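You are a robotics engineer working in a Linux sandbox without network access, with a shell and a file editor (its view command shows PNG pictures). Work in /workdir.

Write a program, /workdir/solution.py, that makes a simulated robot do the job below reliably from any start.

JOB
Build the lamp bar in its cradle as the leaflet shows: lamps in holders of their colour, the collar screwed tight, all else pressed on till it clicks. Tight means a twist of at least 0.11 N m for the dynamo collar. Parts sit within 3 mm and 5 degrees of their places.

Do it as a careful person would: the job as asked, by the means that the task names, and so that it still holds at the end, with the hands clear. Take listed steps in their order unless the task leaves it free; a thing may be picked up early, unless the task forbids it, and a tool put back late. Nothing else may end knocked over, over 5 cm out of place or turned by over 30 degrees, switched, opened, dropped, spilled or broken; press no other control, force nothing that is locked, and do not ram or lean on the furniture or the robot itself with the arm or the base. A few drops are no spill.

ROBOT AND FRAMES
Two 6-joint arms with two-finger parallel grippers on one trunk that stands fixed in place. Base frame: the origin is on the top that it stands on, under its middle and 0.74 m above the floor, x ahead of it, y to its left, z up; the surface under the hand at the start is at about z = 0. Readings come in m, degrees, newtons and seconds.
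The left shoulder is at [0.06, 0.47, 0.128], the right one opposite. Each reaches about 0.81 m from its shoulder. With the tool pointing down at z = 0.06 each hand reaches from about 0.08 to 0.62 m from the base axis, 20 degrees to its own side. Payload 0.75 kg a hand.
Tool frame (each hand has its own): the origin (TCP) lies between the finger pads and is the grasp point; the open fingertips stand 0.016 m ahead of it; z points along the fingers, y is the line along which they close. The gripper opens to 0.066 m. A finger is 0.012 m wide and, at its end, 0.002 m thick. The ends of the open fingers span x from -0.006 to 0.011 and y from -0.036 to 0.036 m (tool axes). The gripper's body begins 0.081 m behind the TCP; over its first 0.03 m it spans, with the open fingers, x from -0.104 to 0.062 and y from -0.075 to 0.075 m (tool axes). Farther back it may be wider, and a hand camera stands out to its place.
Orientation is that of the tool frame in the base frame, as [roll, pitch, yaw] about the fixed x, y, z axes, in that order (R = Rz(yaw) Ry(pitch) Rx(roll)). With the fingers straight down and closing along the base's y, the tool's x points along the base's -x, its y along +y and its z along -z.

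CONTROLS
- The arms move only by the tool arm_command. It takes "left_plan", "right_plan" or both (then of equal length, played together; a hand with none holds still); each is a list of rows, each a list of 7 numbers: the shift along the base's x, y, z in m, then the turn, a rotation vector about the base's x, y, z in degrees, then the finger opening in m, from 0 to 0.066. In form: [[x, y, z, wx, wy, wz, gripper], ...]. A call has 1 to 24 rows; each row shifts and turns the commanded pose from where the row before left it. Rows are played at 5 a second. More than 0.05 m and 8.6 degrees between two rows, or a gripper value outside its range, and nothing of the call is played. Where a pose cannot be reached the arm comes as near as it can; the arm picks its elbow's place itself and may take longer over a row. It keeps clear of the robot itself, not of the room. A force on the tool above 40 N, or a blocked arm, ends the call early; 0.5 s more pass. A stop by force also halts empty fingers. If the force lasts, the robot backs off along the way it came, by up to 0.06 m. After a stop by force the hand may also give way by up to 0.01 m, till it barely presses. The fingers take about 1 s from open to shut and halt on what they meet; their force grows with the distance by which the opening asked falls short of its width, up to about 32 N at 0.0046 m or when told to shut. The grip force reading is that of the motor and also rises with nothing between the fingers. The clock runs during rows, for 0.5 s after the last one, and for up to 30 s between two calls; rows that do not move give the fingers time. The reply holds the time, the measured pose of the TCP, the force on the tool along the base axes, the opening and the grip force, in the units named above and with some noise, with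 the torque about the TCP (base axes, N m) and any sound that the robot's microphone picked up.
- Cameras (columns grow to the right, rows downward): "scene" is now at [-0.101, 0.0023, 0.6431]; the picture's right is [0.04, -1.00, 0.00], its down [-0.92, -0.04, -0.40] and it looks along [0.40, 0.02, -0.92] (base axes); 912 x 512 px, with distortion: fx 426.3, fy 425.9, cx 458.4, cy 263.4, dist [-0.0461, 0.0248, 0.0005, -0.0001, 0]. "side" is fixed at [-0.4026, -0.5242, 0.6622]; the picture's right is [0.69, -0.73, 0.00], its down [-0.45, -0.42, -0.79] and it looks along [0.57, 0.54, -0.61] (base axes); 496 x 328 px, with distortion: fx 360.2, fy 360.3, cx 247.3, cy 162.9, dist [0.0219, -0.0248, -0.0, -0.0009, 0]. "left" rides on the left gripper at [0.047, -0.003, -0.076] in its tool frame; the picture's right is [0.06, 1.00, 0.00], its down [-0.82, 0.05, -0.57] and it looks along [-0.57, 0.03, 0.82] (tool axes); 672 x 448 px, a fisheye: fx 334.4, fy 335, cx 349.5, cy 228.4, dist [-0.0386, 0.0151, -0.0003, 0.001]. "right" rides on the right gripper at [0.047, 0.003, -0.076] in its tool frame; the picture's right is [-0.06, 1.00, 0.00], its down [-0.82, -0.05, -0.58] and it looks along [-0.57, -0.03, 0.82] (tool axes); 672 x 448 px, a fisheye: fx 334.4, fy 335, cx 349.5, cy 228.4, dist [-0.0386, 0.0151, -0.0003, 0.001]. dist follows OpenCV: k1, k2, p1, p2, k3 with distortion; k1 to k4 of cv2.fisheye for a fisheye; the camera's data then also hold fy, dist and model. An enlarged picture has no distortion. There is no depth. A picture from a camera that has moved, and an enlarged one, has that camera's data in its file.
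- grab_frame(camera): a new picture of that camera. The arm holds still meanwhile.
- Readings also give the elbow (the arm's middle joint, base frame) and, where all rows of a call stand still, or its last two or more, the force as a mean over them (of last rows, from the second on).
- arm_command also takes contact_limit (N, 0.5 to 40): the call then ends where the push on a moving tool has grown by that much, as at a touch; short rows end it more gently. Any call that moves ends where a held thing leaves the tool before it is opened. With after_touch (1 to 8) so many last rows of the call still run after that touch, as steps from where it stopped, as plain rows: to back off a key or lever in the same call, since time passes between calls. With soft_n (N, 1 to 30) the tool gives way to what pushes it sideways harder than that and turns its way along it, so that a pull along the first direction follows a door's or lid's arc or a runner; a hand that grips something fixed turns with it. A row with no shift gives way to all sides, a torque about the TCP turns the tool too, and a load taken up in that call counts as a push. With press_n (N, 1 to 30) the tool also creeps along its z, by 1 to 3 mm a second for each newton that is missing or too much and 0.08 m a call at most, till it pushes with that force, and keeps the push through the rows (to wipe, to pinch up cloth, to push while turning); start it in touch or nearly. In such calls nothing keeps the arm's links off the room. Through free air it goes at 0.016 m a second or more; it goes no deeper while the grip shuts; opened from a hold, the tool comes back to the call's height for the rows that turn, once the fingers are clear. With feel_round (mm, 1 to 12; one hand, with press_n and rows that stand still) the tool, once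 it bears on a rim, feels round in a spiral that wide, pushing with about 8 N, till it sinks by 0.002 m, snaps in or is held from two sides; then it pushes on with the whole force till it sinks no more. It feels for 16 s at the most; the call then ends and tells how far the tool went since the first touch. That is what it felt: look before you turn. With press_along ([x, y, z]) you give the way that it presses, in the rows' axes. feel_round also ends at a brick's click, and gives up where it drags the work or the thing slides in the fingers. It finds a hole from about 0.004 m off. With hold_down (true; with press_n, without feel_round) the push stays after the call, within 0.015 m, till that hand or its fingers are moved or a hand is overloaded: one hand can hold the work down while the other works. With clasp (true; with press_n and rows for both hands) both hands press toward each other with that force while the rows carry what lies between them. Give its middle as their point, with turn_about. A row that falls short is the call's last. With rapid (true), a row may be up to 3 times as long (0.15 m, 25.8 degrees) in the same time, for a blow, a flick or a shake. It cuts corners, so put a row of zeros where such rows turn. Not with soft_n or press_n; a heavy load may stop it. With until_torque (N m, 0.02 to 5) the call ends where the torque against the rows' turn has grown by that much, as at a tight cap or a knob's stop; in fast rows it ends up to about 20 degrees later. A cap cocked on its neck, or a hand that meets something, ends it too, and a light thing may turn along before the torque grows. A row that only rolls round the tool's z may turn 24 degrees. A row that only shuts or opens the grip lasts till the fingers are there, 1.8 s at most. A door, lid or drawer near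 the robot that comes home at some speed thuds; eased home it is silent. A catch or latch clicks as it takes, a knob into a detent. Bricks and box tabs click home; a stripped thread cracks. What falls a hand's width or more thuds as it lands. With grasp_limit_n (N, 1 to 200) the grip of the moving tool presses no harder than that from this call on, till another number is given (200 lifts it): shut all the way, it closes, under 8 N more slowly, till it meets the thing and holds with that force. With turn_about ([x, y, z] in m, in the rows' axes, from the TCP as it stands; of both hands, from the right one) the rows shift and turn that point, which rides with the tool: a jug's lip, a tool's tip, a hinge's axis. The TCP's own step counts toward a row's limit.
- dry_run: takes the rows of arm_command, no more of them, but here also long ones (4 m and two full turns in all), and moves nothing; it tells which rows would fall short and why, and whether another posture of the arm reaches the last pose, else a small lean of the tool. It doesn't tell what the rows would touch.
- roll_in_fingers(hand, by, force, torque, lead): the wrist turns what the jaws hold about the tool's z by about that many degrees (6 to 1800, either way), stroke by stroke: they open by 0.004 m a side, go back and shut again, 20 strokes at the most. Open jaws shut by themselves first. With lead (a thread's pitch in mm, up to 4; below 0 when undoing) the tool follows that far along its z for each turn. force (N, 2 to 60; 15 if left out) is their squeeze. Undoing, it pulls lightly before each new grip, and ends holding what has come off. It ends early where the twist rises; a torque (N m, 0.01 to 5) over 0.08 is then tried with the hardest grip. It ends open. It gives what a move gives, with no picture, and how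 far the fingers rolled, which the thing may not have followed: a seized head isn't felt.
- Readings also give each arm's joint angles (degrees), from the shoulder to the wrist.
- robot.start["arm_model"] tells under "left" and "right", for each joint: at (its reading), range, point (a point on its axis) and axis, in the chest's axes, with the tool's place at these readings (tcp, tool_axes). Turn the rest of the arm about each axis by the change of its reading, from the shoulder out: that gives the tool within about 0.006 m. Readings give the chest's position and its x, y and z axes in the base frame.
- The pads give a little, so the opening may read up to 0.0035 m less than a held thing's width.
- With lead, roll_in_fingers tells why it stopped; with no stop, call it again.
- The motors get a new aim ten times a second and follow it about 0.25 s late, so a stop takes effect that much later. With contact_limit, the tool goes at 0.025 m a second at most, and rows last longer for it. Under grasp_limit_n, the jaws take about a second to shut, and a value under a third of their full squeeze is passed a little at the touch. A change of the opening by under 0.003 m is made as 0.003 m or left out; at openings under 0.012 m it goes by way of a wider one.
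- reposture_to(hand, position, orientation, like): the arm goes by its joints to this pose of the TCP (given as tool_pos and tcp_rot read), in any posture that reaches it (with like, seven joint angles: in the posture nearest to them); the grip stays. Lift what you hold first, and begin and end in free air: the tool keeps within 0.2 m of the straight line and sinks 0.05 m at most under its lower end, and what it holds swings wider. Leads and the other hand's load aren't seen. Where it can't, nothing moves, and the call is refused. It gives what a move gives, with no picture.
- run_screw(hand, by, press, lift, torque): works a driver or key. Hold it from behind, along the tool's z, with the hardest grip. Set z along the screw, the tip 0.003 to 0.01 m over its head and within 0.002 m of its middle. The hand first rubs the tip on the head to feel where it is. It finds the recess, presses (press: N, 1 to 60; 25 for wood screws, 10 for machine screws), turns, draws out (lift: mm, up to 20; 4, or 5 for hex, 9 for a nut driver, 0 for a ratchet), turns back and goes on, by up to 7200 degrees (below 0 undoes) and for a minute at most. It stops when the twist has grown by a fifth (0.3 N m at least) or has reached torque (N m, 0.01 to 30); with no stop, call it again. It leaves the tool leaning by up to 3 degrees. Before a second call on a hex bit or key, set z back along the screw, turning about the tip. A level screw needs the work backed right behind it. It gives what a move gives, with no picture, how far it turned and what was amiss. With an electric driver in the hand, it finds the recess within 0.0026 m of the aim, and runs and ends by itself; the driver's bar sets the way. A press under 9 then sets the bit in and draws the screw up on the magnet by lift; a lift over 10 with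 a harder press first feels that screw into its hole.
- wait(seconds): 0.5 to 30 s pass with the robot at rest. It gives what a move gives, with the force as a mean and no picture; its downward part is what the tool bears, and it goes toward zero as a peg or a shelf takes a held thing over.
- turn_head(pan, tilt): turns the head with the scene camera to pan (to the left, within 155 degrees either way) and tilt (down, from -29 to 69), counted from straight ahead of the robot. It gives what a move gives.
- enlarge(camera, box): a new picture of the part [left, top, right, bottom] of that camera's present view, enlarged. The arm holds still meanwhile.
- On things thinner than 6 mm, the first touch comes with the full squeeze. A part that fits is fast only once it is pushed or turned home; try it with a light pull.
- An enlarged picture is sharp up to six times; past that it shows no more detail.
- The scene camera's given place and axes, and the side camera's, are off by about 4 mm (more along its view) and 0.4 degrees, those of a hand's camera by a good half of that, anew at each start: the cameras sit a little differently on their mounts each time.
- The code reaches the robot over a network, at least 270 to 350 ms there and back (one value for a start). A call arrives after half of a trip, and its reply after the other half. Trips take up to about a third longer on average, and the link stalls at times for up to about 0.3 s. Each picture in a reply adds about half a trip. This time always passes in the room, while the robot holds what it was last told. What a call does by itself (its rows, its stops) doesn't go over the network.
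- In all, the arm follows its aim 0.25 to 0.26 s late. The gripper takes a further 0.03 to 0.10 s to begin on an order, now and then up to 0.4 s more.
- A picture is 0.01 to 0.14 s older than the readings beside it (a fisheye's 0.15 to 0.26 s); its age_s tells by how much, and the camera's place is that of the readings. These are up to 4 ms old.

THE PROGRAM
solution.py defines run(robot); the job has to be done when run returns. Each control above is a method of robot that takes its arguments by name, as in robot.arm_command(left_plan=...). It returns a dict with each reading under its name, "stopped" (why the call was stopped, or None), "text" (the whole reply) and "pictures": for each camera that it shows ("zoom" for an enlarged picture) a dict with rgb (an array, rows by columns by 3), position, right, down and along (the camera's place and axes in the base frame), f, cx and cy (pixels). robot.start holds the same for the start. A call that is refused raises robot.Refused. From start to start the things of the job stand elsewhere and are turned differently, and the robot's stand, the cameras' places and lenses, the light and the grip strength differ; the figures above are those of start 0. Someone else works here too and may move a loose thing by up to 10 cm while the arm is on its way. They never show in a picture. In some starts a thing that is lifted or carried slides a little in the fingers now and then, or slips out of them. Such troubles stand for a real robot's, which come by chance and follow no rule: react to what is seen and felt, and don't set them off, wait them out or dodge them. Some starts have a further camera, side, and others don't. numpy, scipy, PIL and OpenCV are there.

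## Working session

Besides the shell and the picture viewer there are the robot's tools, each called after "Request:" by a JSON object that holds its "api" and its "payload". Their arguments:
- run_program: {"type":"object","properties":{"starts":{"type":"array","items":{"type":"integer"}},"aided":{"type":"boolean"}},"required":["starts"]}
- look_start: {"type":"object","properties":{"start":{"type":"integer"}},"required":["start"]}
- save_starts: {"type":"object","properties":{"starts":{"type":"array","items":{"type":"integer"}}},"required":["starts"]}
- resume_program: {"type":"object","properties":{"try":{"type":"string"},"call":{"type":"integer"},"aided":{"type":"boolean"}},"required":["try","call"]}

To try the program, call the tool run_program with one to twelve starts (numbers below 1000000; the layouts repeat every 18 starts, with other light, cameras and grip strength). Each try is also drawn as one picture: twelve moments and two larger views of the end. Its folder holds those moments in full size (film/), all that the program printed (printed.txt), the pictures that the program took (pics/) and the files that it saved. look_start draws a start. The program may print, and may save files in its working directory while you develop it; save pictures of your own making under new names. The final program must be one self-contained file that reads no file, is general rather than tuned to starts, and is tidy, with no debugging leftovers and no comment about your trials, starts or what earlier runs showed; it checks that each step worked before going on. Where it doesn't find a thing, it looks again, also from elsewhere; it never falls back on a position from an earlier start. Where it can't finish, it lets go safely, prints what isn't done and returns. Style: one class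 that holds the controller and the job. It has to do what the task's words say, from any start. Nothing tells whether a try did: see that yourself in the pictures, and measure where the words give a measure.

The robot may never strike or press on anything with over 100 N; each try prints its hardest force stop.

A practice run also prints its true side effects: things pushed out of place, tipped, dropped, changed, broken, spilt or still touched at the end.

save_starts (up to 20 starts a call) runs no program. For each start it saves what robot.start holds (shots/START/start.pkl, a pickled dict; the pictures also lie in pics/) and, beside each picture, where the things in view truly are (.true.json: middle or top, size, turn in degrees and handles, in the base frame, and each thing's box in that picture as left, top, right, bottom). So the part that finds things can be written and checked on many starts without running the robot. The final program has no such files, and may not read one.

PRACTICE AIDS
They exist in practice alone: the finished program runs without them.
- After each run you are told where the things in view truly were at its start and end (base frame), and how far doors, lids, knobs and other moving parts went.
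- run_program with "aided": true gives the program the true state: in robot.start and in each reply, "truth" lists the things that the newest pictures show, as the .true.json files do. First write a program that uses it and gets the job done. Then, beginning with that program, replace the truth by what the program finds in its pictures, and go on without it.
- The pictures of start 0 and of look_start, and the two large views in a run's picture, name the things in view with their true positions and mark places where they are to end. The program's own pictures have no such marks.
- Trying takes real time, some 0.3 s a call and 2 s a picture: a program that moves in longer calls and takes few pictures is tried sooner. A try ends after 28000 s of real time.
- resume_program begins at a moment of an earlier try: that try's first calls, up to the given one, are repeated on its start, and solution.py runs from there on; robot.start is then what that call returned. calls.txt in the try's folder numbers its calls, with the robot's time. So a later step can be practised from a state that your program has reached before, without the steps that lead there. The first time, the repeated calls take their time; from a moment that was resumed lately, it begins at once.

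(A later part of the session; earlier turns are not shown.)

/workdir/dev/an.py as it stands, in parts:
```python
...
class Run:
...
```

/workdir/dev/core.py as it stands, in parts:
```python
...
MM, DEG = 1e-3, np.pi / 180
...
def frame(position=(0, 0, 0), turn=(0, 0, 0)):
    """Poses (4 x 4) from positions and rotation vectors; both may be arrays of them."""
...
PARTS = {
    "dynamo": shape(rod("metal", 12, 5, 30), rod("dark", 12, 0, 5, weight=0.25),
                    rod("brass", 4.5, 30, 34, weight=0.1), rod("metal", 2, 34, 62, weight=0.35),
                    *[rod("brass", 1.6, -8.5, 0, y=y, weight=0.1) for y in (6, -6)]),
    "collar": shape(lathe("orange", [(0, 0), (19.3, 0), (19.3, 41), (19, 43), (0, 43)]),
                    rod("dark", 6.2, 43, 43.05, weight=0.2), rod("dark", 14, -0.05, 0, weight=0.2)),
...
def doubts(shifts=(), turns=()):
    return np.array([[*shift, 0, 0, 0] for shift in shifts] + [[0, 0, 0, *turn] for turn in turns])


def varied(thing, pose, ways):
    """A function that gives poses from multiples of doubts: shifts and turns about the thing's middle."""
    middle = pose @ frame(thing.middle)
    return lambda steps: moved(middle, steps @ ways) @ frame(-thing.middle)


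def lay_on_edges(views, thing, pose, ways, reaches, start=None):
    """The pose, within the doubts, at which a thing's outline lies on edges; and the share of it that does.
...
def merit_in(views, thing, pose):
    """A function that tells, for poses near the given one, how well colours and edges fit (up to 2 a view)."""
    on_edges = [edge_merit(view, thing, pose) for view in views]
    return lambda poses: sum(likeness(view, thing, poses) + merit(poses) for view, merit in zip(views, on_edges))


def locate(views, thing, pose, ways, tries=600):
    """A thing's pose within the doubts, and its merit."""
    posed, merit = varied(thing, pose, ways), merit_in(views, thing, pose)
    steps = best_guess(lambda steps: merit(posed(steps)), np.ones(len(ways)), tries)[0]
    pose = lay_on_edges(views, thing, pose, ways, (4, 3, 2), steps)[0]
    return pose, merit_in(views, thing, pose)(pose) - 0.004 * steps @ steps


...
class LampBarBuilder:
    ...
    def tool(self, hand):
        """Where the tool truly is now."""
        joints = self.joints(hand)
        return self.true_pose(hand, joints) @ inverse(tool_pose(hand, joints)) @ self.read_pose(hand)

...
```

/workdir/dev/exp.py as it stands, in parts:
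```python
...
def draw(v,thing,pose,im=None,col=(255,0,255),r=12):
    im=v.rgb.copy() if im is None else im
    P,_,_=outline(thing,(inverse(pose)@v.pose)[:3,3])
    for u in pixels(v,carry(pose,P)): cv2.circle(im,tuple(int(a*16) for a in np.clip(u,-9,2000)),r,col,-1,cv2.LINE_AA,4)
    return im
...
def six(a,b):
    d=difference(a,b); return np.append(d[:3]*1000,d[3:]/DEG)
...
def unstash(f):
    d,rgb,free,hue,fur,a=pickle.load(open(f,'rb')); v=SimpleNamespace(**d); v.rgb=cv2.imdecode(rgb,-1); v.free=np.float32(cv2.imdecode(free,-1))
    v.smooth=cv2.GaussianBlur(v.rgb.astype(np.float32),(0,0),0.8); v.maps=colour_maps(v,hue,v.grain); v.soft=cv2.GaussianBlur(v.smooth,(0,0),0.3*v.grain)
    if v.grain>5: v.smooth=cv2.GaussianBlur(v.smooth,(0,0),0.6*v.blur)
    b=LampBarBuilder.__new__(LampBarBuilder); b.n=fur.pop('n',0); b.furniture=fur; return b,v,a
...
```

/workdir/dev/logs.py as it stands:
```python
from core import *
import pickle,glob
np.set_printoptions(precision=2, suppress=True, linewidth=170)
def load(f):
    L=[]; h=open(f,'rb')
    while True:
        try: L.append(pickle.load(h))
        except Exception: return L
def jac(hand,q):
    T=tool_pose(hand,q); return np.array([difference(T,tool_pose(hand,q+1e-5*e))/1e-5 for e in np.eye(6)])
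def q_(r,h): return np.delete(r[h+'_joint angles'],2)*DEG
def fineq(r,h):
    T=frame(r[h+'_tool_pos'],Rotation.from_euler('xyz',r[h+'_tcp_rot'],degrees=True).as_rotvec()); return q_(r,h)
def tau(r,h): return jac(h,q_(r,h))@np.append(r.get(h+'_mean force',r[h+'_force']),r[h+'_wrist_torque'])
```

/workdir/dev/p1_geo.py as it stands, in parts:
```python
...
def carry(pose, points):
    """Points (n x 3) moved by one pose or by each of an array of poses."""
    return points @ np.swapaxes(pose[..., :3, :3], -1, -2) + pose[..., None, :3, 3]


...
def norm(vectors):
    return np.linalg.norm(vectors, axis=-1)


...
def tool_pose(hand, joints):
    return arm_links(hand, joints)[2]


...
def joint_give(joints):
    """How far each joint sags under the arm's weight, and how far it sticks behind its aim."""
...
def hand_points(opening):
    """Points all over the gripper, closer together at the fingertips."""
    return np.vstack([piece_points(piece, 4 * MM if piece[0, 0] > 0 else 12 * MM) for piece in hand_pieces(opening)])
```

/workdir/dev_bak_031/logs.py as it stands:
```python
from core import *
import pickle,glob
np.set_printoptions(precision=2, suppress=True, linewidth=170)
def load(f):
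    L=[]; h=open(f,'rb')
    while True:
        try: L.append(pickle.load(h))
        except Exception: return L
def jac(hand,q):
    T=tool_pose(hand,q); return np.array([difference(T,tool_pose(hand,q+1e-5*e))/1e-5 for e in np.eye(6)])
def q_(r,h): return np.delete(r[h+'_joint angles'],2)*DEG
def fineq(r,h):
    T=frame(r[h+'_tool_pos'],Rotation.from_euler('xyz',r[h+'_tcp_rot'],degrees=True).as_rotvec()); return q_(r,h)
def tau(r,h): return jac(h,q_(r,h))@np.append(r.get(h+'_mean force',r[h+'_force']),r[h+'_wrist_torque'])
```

```bash
cd /workdir/dev; export OMP_NUM_THREADS=1; python - <<'EOF'
from an import *
env={}
for d in ['032_start0','032_start3','032_start4','032_start5','035_start1','035_start2','035_start6','035_start7']:
    L=load(f'/workdir/runs/{d}/log.pkl')
    for e in L:
        r=e[3]
        if 'clock' not in r: continue
        for h in SIDE:
            if h+'_plan' not in e[2]: continue
            q=np.delete(r[h+'_joint angles'],2)*DEG; T=tool_pose(h,q); P=carry(T,hand_points(0.03)); rad=norm(P[:,:2]-SHOULDER[h][:2])
            lag=norm(tool_pose(h,e[5][0][h]+joint_give(q)[0]-e[5][1][h])[:3,3]-T[:3,3])
            stuck=lag>0.012
            if stuck and len(e[2][h+'_plan'])<24 and (q[2]>140*DEG or lag>0.02) and abs(q[4])>10*DEG: 
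                i=rad.argmin(); print(d,r['clock'],h,(q/DEG).round(),'lag %.0f'%(lag*1000),'rad %.0f z %.0f'%(rad[i]*1000,P[i,2]*1000),(hand_points(0.03)[i]*1000).round())
            if not stuck:
                for z in range(0,200,20):
                    m=(P[:,2]>z*MM)&(P[:,2]<(z+20)*MM)
                    if m.any(): env.setdefault(z,[]).append((round(rad[m].min()*1000),d[-1]))
for z in sorted(env): print(z,sorted(env[z])[:30:4])
EOF
```

```text
032_start0 191.3 right [ 67.  21. 121. -50. -34.  33.] lag 35 rad 310 z 130 [  30.   30. -215.]
032_start0 592.3 right [ 69.  13. 128. -56. -20.  43.] lag 21 rad 275 z 159 [  30.   30. -215.]
032_start0 667.4 left [ 69.   1. 156.  -6. -36.   4.] lag 12 rad 153 z 132 [  30.  -10. -215.]
032_start0 668.6 left [ 69.   2. 156.  -6. -36.   4.] lag 14 rad 152 z 131 [  30.  -10. -215.]
032_start0 671.0 left [ 69.   2. 156.  -6. -36.   3.] lag 13 rad 152 z 130 [  30.  -10. -215.]
032_start0 672.3 left [ 69.   2. 156.  -6. -37.   3.] lag 25 rad 152 z 130 [  30.  -10. -215.]
032_start0 834.9 right [ 75.  10. 143.   4. -36.  -1.] lag 12 rad 219 z 124 [  30.  -20. -215.]
032_start0 880.1 left [60. 48. 65. 56. 76. 72.] lag 22 rad 469 z 95 [ -23.   75. -112.]
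032_start0 881.5 left [60. 48. 65. 55. 76. 72.] lag 25 rad 468 z 95 [ -23.   75. -112.]
032_start0 972.6 left [ 75.  31.  92.  40.  18. -48.] lag 21 rad 421 z 184 [  30.  -30. -215.]
032_start0 974.9 left [ 75.  31.  92.  40.  18. -48.] lag 21 rad 421 z 182 [  30.  -30. -215.]
032_start0 976.1 left [ 75.  32.  92.  41.  17. -49.] lag 21 rad 421 z 178 [  30.  -30. -215.]
032_start0 977.6 left [ 75.  32.  92.  43.  18. -51.] lag 28 rad 421 z 178 [  30.  -30. -215.]
032_start0 1482.2 right [78. 32. 68. -1. 76. 50.] lag 22 rad 440 z 206 [  23.  -75. -112.]
032_start0 1483.5 right [78. 32. 69. -1. 75. 50.] lag 21 rad 440 z 206 [  23.  -75. -112.]
032_start0 1487.3 right [78. 32. 68. -1. 76. 49.] lag 21 rad 441 z 205 [  23.  -75. -112.]
032_start0 1500.2 right [77. 30. 73.  1. 71. 48.] lag 47 rad 434 z 200 [  23.  -75. -112.]
032_start0 1530.8 right [ 68.  30.  74.  27.  71. -93.] lag 21 rad 428 z 188 [  23.   75. -112.]
032_start0 1532.0 right [ 68.  30.  74.  27.  71. -93.] lag 23 rad 428 z 188 [  23.   75. -112.]
032_start0 1547.5 right [ 68.  32.  70.  26.  75. -92.] lag 51 rad 433 z 191 [  23.   75. -112.]
032_start0 1582.0 right [ 74.  30.  71.   9.  73. -80.] lag 23 rad 428 z 202 [  23.   75. -112.]
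032_start0 1583.3 right [ 74.  30.  71.   9.  73. -80.] lag 21 rad 428 z 202 [  23.   75. -112.]
032_start0 1585.7 right [ 74.  30.  71.   9.  73. -80.] lag 21 rad 428 z 201 [  23.   75. -112.]
032_start0 1586.9 right [ 74.  30.  71.   9.  73. -80.] lag 20 rad 428 z 201 [  23.   75. -112.]
032_start0 1592.0 right [ 75.  30.  72.   8.  72. -78.] lag 47 rad 428 z 201 [  23.   75. -112.]
032_start3 190.4 right [ 56.  26. 112. -65. -35.  46.] lag 21 rad 346 z 129 [  30.   30. -215.]
032_start3 191.9 right [ 56.  26. 112. -66. -35.  46.] lag 34 rad 346 z 130 [  30.   30. -215.]
032_start3 499.8 right [ 87.  36.  93. 114. -71. -53.] lag 22 rad 389 z 79 [  23.  -75. -112.]
032_start3 530.4 left [ 46.  -0. 146. -43. -35.  26.] lag 14 rad 190 z 161 [  30.  -30. -215.]
032_start3 542.2 left [ 46.   5. 146. -38. -38.  19.] lag 13 rad 192 z 137 [  30.  -30. -215.]
032_start3 544.5 left [ 47.   6. 147. -36. -40.  17.] lag 13 rad 192 z 132 [  30.  -30. -215.]
032_start3 546.9 left [ 46.   7. 147. -36. -40.  17.] lag 18 rad 193 z 130 [  30.  -30. -215.]
032_start3 577.5 left [ 52.   1. 155.  -6. -38.   4.] lag 18 rad 161 z 133 [  30.  -10. -215.]
032_start3 578.8 left [ 52.   2. 155.  -6. -38.   4.] lag 13 rad 161 z 132 [  30.  -10. -215.]
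032_start3 580.0 left [ 52.   2. 155.  -7. -38.   4.] lag 18 rad 161 z 132 [  30.  -10. -215.]
032_start3 612.3 left [ 29.   1. 156. -55. -48.  20.] lag 13 rad 141 z 129 [  30.  -30. -215.]
032_start3 740.3 right [ 51.  10. 140. -36. -36.  22.] lag 17 rad 223 z 132 [  30.   30. -215.]
032_start3 778.2 left [ 64.  36.  81.  46.  25. -58.] lag 22 rad 453 z 185 [  30.  -30. -215.]
032_start3 779.7 left [ 64.  37.  81.  46.  24. -58.] lag 24 rad 452 z 181 [  30.  -30. -215.]
032_start3 781.4 left [ 64.  37.  81.  46.  24. -58.] lag 29 rad 452 z 182 [  30.  -30. -215.]
032_start3 826.7 left [ 49.   4. 142. -46. -27.  29.] lag 19 rad 209 z 155 [  30.  -30. -215.]
032_start3 874.9 left [  43.  -12.  140. -108.  -25.   90.] lag 23 rad 190 z 236 [  30.  -30. -215.]
032_start3 892.2 left [ 44.  -2. 144. -79. -22.  59.] lag 12 rad 194 z 183 [  30.  -30. -215.]
032_start3 893.5 left [ 44.  -2. 144. -78. -22.  58.] lag 15 rad 194 z 182 [  30.  -30. -215.]
032_start3 894.7 left [ 44.  -2. 144. -79. -22.  59.] lag 15 rad 194 z 183 [  30.  -30. -215.]
032_start3 1034.9 right [ 58.  12. 129. -51. -18.  42.] lag 20 rad 275 z 163 [  30.   30. -215.]
032_start3 1130.5 right [48. 38. 75. 28. 92. 45.] lag 20 rad 394 z 126 [ 23. -75. -81.]
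032_start3 1272.9 right [70. 39. 57. -6. 79. 40.] lag 22 rad 478 z 203 [  23.  -75. -112.]
032_start3 1274.4 right [70. 39. 57. -6. 79. 40.] lag 38 rad 478 z 203 [  23.  -75. -112.]
032_start3 1305.5 right [  48.   38.   76.   65.   75. -108.] lag 22 rad 441 z 141 [  23.   75. -112.]
032_start3 1308.0 right [  48.   38.   76.   65.   75. -108.] lag 24 rad 441 z 141 [  23.   75. -112.]
032_start4 856.5 left [ 70.   2. 155. -10. -38.   4.] lag 17 rad 157 z 128 [  30.  -30. -215.]
032_start4 895.5 left [ 66.  -3. 162. -15. -41.   5.] lag 17 rad 120 z 130 [  30.  -30. -215.]
032_start4 896.7 left [ 67.  -2. 162. -13. -41.   4.] lag 15 rad 119 z 128 [  30.  -30. -215.]
032_start4 899.1 left [ 67.  -2. 162. -13. -41.   4.] lag 23 rad 119 z 128 [  30.  -30. -215.]
032_start4 1057.5 right [ 78.   9. 142.   0. -33.  -2.] lag 14 rad 226 z 133 [  30.    0. -215.]
032_start4 1059.8 right [ 78.  10. 142.   0. -34.  -2.] lag 16 rad 226 z 130 [  30.    0. -215.]
032_start4 1061.1 right [ 77.  10. 142.  -1. -34.  -1.] lag 16 rad 225 z 128 [  30.   10. -215.]
032_start4 1062.4 right [ 78.  10. 142.  -0. -34.  -1.] lag 21 rad 226 z 129 [  30.    0. -215.]
032_start4 1107.3 left [  64.   47.   63.   48.   75. -103.] lag 21 rad 473 z 110 [  23.  -75. -112.]
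032_start4 1108.6 left [  64.   47.   63.   48.   74. -104.] lag 21 rad 473 z 106 [  23.  -75. -112.]
032_start4 1110.0 left [  64.   47.   63.   48.   74. -104.] lag 24 rad 473 z 107 [  23.  -75. -112.]
032_start4 1234.3 left [ 71.  -3. 151. -14. -21.   7.] lag 16 rad 173 z 161 [  30.  -30. -215.]
032_start4 1254.6 left [ 73.  -2. 151.  -6. -21.   1.] lag 18 rad 175 z 158 [  30.  -20. -215.]
032_start4 1263.4 left [ 71. -11. 148.   5. -20.  22.] lag 225 rad 173 z 186 [  30.   30. -215.]
032_start4 1380.1 left [ 94.  -8. 160.  69. -39. -33.] lag 13 rad 114 z 152 [  30.   30. -215.]
032_start4 1425.2 right [ 78.   8. 136.   2. -16.  -4.] lag 20 rad 247 z 160 [  30.    0. -215.]
032_start4 1427.9 right [ 77.   8. 136.   2. -16.  -3.] lag 31 rad 246 z 159 [  30.    0. -215.]
032_start4 1639.3 right [79. 34. 63. -4. 81. 48.] lag 23 rad 449 z 224 [  23.  -75. -112.]
032_start4 1640.6 right [79. 34. 63. -4. 81. 48.] lag 22 rad 449 z 224 [  23.  -75. -112.]
032_start4 1641.8 right [80. 34. 63. -4. 81. 48.] lag 21 rad 449 z 223 [  23.  -75. -112.]
032_start4 1643.1 right [80. 34. 63. -4. 81. 48.] lag 24 rad 449 z 223 [  23.  -75. -112.]
032_start4 1644.4 right [80. 34. 63. -4. 81. 48.] lag 23 rad 449 z 223 [  23.  -75. -112.]
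032_start4 1653.0 right [81. 33. 67. -6. 76. 50.] lag 47 rad 445 z 205 [  23.  -75. -112.]
032_start4 1695.3 right [ 66.  16. 115. -86. -35.  59.] lag 54 rad 326 z 184 [  30.   30. -215.]
032_start5 587.6 right [ 52.  20. 118. -79. -29.  55.] lag 21 rad 317 z 149 [  30.   30. -215.]
032_start5 627.1 left [ 45.   8. 144. -42. -35.  22.] lag 15 rad 205 z 133 [  30.  -30. -215.]
032_start5 685.5 left [ 36.  -3. 149. -58. -36.  33.] lag 16 rad 173 z 162 [  30.  -30. -215.]
032_start5 697.4 left [ 37.   5. 149. -49. -40.  23.] lag 14 rad 175 z 133 [  30.  -30. -215.]
032_start5 698.6 left [ 37.   5. 150. -49. -40.  22.] lag 14 rad 175 z 132 [  30.  -30. -215.]
032_start5 700.0 left [ 37.   5. 149. -49. -39.  23.] lag 17 rad 175 z 133 [  30.  -30. -215.]
032_start5 733.7 left [ 28.   2. 154. -59. -43.  26.] lag 15 rad 152 z 135 [  30.  -30. -215.]
032_start5 736.2 left [ 28.   3. 154. -59. -43.  25.] lag 15 rad 152 z 133 [  30.  -30. -215.]
032_start5 770.6 left [ 84.  44.  72. -55.  73. -70.] lag 23 rad 451 z 94 [ -23.  -75. -112.]
032_start5 835.9 right [ 60.   9. 142.   5. -30.  -3.] lag 12 rad 224 z 134 [  30.  -10. -215.]
032_start5 839.0 right [ 60.  10. 142.   6. -31.  -4.] lag 12 rad 224 z 130 [  30.  -10. -215.]
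032_start5 1268.3 right [ 55.   7. 148.  -2. -35.   1.] lag 19 rad 192 z 128 [  30.   10. -215.]
032_start5 1269.5 right [ 55.   7. 148.  -3. -35.   1.] lag 17 rad 192 z 128 [  30.   10. -215.]
032_start5 1270.8 right [ 56.   7. 148.  -2. -34.   1.] lag 19 rad 193 z 129 [  30.   10. -215.]
032_start5 1348.6 right [64. 42. 51.  6. 87. 64.] lag 45 rad 466 z 174 [ 23. -75. -81.]
032_start5 1386.3 right [45. 36. 94. 92. 70. 52.] lag 24 rad 418 z 104 [ -23.  -75. -112.]
032_start5 1387.5 right [45. 36. 94. 92. 70. 52.] lag 23 rad 418 z 104 [ -23.  -75. -112.]
032_start5 1389.0 right [45. 36. 94. 91. 70. 52.] lag 24 rad 418 z 104 [ -23.  -75. -112.]
035_start1 202.6 right [ 58.  25. 103.  65.  28.  88.] lag 32 rad 376 z 178 [ -30.  -30. -215.]
035_start1 586.2 right [ 86.  36.  93. 111. -66. -59.] lag 21 rad 397 z 81 [  23.  -75. -112.]
035_start1 587.5 right [ 86.  36.  93. 112. -66. -59.] lag 21 rad 398 z 82 [  23.  -75. -112.]
035_start1 632.7 left [ 45.   7. 145. -41. -38.  22.] lag 18 rad 199 z 133 [  30.  -30. -215.]
035_start1 634.0 left [ 45.   8. 145. -41. -38.  21.] lag 16 rad 199 z 132 [  30.  -30. -215.]
035_start1 635.2 left [ 45.   8. 145. -41. -38.  22.] lag 19 rad 200 z 132 [  30.  -30. -215.]
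035_start1 717.9 left [ 28.   2. 154. -60. -45.  25.] lag 14 rad 150 z 134 [  30.  -30. -215.]
035_start1 945.4 left [ 82.  42.  74. -58.  46. -89.] lag 21 rad 474 z 164 [ -30.  -30. -215.]
035_start1 946.9 left [ 82.  42.  74. -58.  46. -89.] lag 25 rad 474 z 162 [ -30.  -30. -215.]
035_start1 948.4 left [ 82.  42.  74. -58.  46. -89.] lag 28 rad 473 z 161 [ -30.  -30. -215.]
035_start1 952.7 left [ 82.  43.  74. -58.  46. -89.] lag 69 rad 474 z 161 [ -30.  -30. -215.]
035_start2 198.8 right [ 81.  27. 107. -93.  38. -55.] lag 22 rad 363 z 137 [ -30.   30. -215.]
035_start2 201.3 right [ 81.  28. 107. -92.  38. -56.] lag 23 rad 364 z 138 [ -30.   30. -215.]
035_start2 567.2 right [ 86.  35.  95. 112. -69. -54.] lag 20 rad 386 z 79 [  23.  -75. -112.]
035_start2 571.0 right [ 86.  35.  95. 113. -69. -54.] lag 28 rad 386 z 79 [  23.  -75. -112.]
035_start2 683.0 left [ 42.   5. 150. -52. -42.  20.] lag 13 rad 171 z 130 [  30.  -30. -215.]
035_start2 729.1 left [ 32.   2. 155. -62. -46.  21.] lag 14 rad 146 z 130 [  30.  -30. -215.]
035_start2 940.1 left [  83.   45.   68.  -53.   47. -102.] lag 21 rad 487 z 174 [ -30.  -30. -215.]
035_start2 942.5 left [  83.   45.   68.  -54.   47. -102.] lag 23 rad 487 z 173 [ -30.  -30. -215.]
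035_start2 944.0 left [  83.   45.   68.  -54.   47. -101.] lag 24 rad 487 z 169 [ -30.  -30. -215.]
035_start2 945.4 left [  83.   45.   68.  -54.   47. -101.] lag 30 rad 487 z 169 [ -30.  -30. -215.]
035_start2 964.7 left [ -2. -20. 159.  44.  54.  52.] lag 18 rad 80 z 118 [ -23.   75. -112.]
035_start2 965.8 left [ -2. -20. 159.  44.  54.  52.] lag 19 rad 80 z 117 [ -23.   75. -112.]
035_start2 966.8 left [ -2. -20. 159.  44.  54.  52.] lag 18 rad 79 z 117 [ -23.   75. -112.]
035_start2 967.9 left [ -2. -20. 159.  44.  54.  52.] lag 18 rad 79 z 117 [ -23.   75. -112.]
035_start2 969.0 left [ -2. -20. 159.  44.  54.  52.] lag 18 rad 79 z 117 [ -23.   75. -112.]
035_start2 970.0 left [ -2. -20. 159.  44.  54.  52.] lag 30 rad 79 z 117 [ -23.   75. -112.]
035_start2 1012.7 left [ 48.  26.  71. -41.  36.  96.] lag 424 rad 453 z 308 [  20.   30. -215.]
035_start2 1143.0 left [  8. -20. 158.  37.  46.  66.] lag 17 rad 84 z 117 [ -23.   75. -112.]
035_start2 1232.5 left [ 61.  -7. 155.  30. -23. -25.] lag 15 rad 149 z 166 [  30.   30. -215.]
035_start2 1521.0 right [ 56.   6. 149.  -2. -37.   2.] lag 19 rad 189 z 128 [  30.    0. -215.]
035_start2 1523.4 right [ 56.   6. 149.  -3. -36.   3.] lag 18 rad 189 z 129 [  30.   10. -215.]
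035_start2 1568.6 right [51. 45. 57. 47. 87. 76.] lag 22 rad 468 z 182 [  12.  -75. -112.]
035_start2 1570.0 right [51. 45. 58. 47. 87. 76.] lag 23 rad 468 z 174 [   0.  -75. -112.]
035_start2 1574.0 right [51. 45. 57. 46. 87. 76.] lag 43 rad 469 z 182 [  12.  -75. -112.]
035_start2 1655.3 right [ 49.  28. 107. -74. -56.  46.] lag 23 rad 367 z 128 [  30.   30. -215.]
035_start2 1656.5 right [ 48.  28. 107. -74. -57.  46.] lag 21 rad 367 z 128 [  30.   30. -215.]
035_start2 1659.2 right [ 48.  28. 107. -74. -57.  46.] lag 35 rad 367 z 127 [  30.   30. -215.]
035_start6 192.9 right [  90.   12.  135. -137.   32.  -26.] lag 21 rad 247 z 141 [ -30.   30. -215.]
035_start6 1050.4 left [ 87.   6. 147.  15. -33. -10.] lag 12 rad 196 z 135 [  30.   30. -215.]
035_start6 1052.7 left [ 87.   7. 147.  14. -34.  -9.] lag 15 rad 195 z 132 [  30.   30. -215.]
035_start6 1054.1 left [ 87.   7. 147.  15. -34.  -9.] lag 14 rad 195 z 130 [  30.   30. -215.]
035_start6 1055.3 left [ 87.   7. 147.  15. -34.  -9.] lag 19 rad 195 z 131 [  30.   30. -215.]
035_start6 1137.7 left [ 85.  -2. 163.   9. -41.  -5.] lag 15 rad 119 z 128 [  30.   20. -215.]
035_start7 193.4 right [ 59.  25. 103.  63.  26.  98.] lag 21 rad 374 z 182 [ -30.  -30. -215.]
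035_start7 197.3 right [ 59.  25. 103.  63.  26.  98.] lag 31 rad 376 z 182 [ -30.  -30. -215.]
035_start7 515.1 right [ 86.  36.  93. 112. -67. -56.] lag 23 rad 395 z 78 [  23.  -75. -112.]
035_start7 554.8 right [ 82.  43.  77. -66.  46. -82.] lag 21 rad 467 z 146 [ -30.   30. -215.]
035_start7 556.3 right [ 82.  43.  77. -66.  46. -82.] lag 28 rad 467 z 146 [ -30.   30. -215.]
035_start7 600.3 left [ 40.   6. 151. -46. -45.  18.] lag 15 rad 169 z 123 [  30.  -30. -215.]
035_start7 601.6 left [ 40.   6. 151. -46. -45.  18.] lag 16 rad 168 z 123 [  30.  -30. -215.]
035_start7 730.1 right [ 65.  15. 134.  10. -28.  -5.] lag 22 rad 259 z 128 [  30.  -30. -215.]
035_start7 866.2 left [ 65.  37.  80.  43.  26. -58.] lag 21 rad 455 z 187 [  30.  -30. -215.]
035_start7 884.1 left [ 65.  37.  80.  44.  25. -58.] lag 24 rad 456 z 185 [  30.  -30. -215.]
0 [(133, '6'), (150, '3'), (157, '0'), (157, '4'), (166, '2'), (167, '0'), (167, '2'), (178, '6')]
20 [(131, '6'), (140, '4'), (141, '2'), (143, '0'), (144, '0'), (150, '0'), (150, '3'), (152, '2')]
40 [(124, '2'), (127, '2'), (130, '2'), (131, '6'), (134, '6'), (137, '3'), (140, '0'), (141, '2')]
60 [(117, '2'), (120, '2'), (121, '2'), (126, '0'), (131, '6'), (132, '6'), (134, '4'), (135, '4')]
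80 [(85, '2'), (88, '2'), (89, '2'), (116, '2'), (126, '2'), (127, '2'), (131, '0'), (132, '0')]
100 [(79, '2'), (82, '2'), (85, '2'), (106, '2'), (115, '0'), (120, '1'), (123, '0'), (124, '0')]
120 [(80, '2'), (82, '2'), (88, '2'), (92, '2'), (105, '2'), (110, '2'), (113, '0'), (114, '0')]
140 [(83, '2'), (92, '1'), (93, '2'), (98, '1'), (112, '0'), (113, '0'), (114, '0'), (115, '0')]
160 [(85, '2'), (97, '1'), (104, '1'), (111, '0'), (114, '0'), (115, '4'), (117, '0'), (119, '0')]
180 [(90, '1'), (109, '0'), (111, '0'), (115, '0'), (119, '0'), (122, '2'), (123, '1'), (123, '2')]
```

```bash
cd /workdir/dev; export OMP_NUM_THREADS=1; cat > t26.py <<'EOF'
from an import *
import core
d,k=sys.argv[1],int(sys.argv[2]); R=Run(d)
b,close,a=unstash(f'{R.d}/v/{k:03d}_hold.pkl'); _,far,a2=unstash(f'{R.d}/v/{k+1:03d}_hold2.pkl')
kind,found,pose=a[:3]; tool=R.tool(b.n,close.camera); thing=PARTS[kind]; x,y,z=tool[:3,:3].T; views=[close,far]
def play(slide,swing): return doubts([slide*x,0.5*MM*y,slide*z],[swing*y,0.7*DEG*x,0.7*DEG*z])
for slide,swing,spread in [(2,0,1.5)]+[(4,s,5) for s in (0,-12,12,-26,26)]:
    f=varied(thing,pose,doubts(turns=[y]))(np.array([swing*DEG])); f=locate(views,thing,f,play(slide*MM,spread*DEG))[0]
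    f,share=lay_on_edges(views,thing,f,play(1.5*MM,spread*DEG),(5,4,3,2,2))
    print(six(pose@frame(thing.middle),f@frame(thing.middle)),'share %.2f merit %.2f'%(share,merit_in(views,thing,f)(f)))
ims=[draw(v,thing,found,draw(v,thing,pose,col=(0,255,0),r=14),r=14) for v in views]
cv2.imwrite('/tmp/a.png',np.hstack([cv2.resize(i,(700,466)) for i in ims])[...,::-1])
EOF
python t26.py 035_start1 68
```

```text
[ 0.23  0.42  0.77  0.39 -0.2  -0.  ] share 0.37 merit 2.13
[ 1.83 -0.66 -4.5   2.98  5.65  0.01] share 0.44 merit 2.28
[-1.09  1.08  1.92  4.26  7.85  0.02] share 0.41 merit 2.21
[  1.47  -0.36  -0.7   -5.86 -10.01  -0.02] share 0.31 merit 2.16
[ 0.13  0.21 -2.44 10.57 19.12  0.06] share 0.27 merit 2.39
[  0.09  -0.16   2.94 -15.07 -26.03  -0.08] share 0.50 merit 2.27
```

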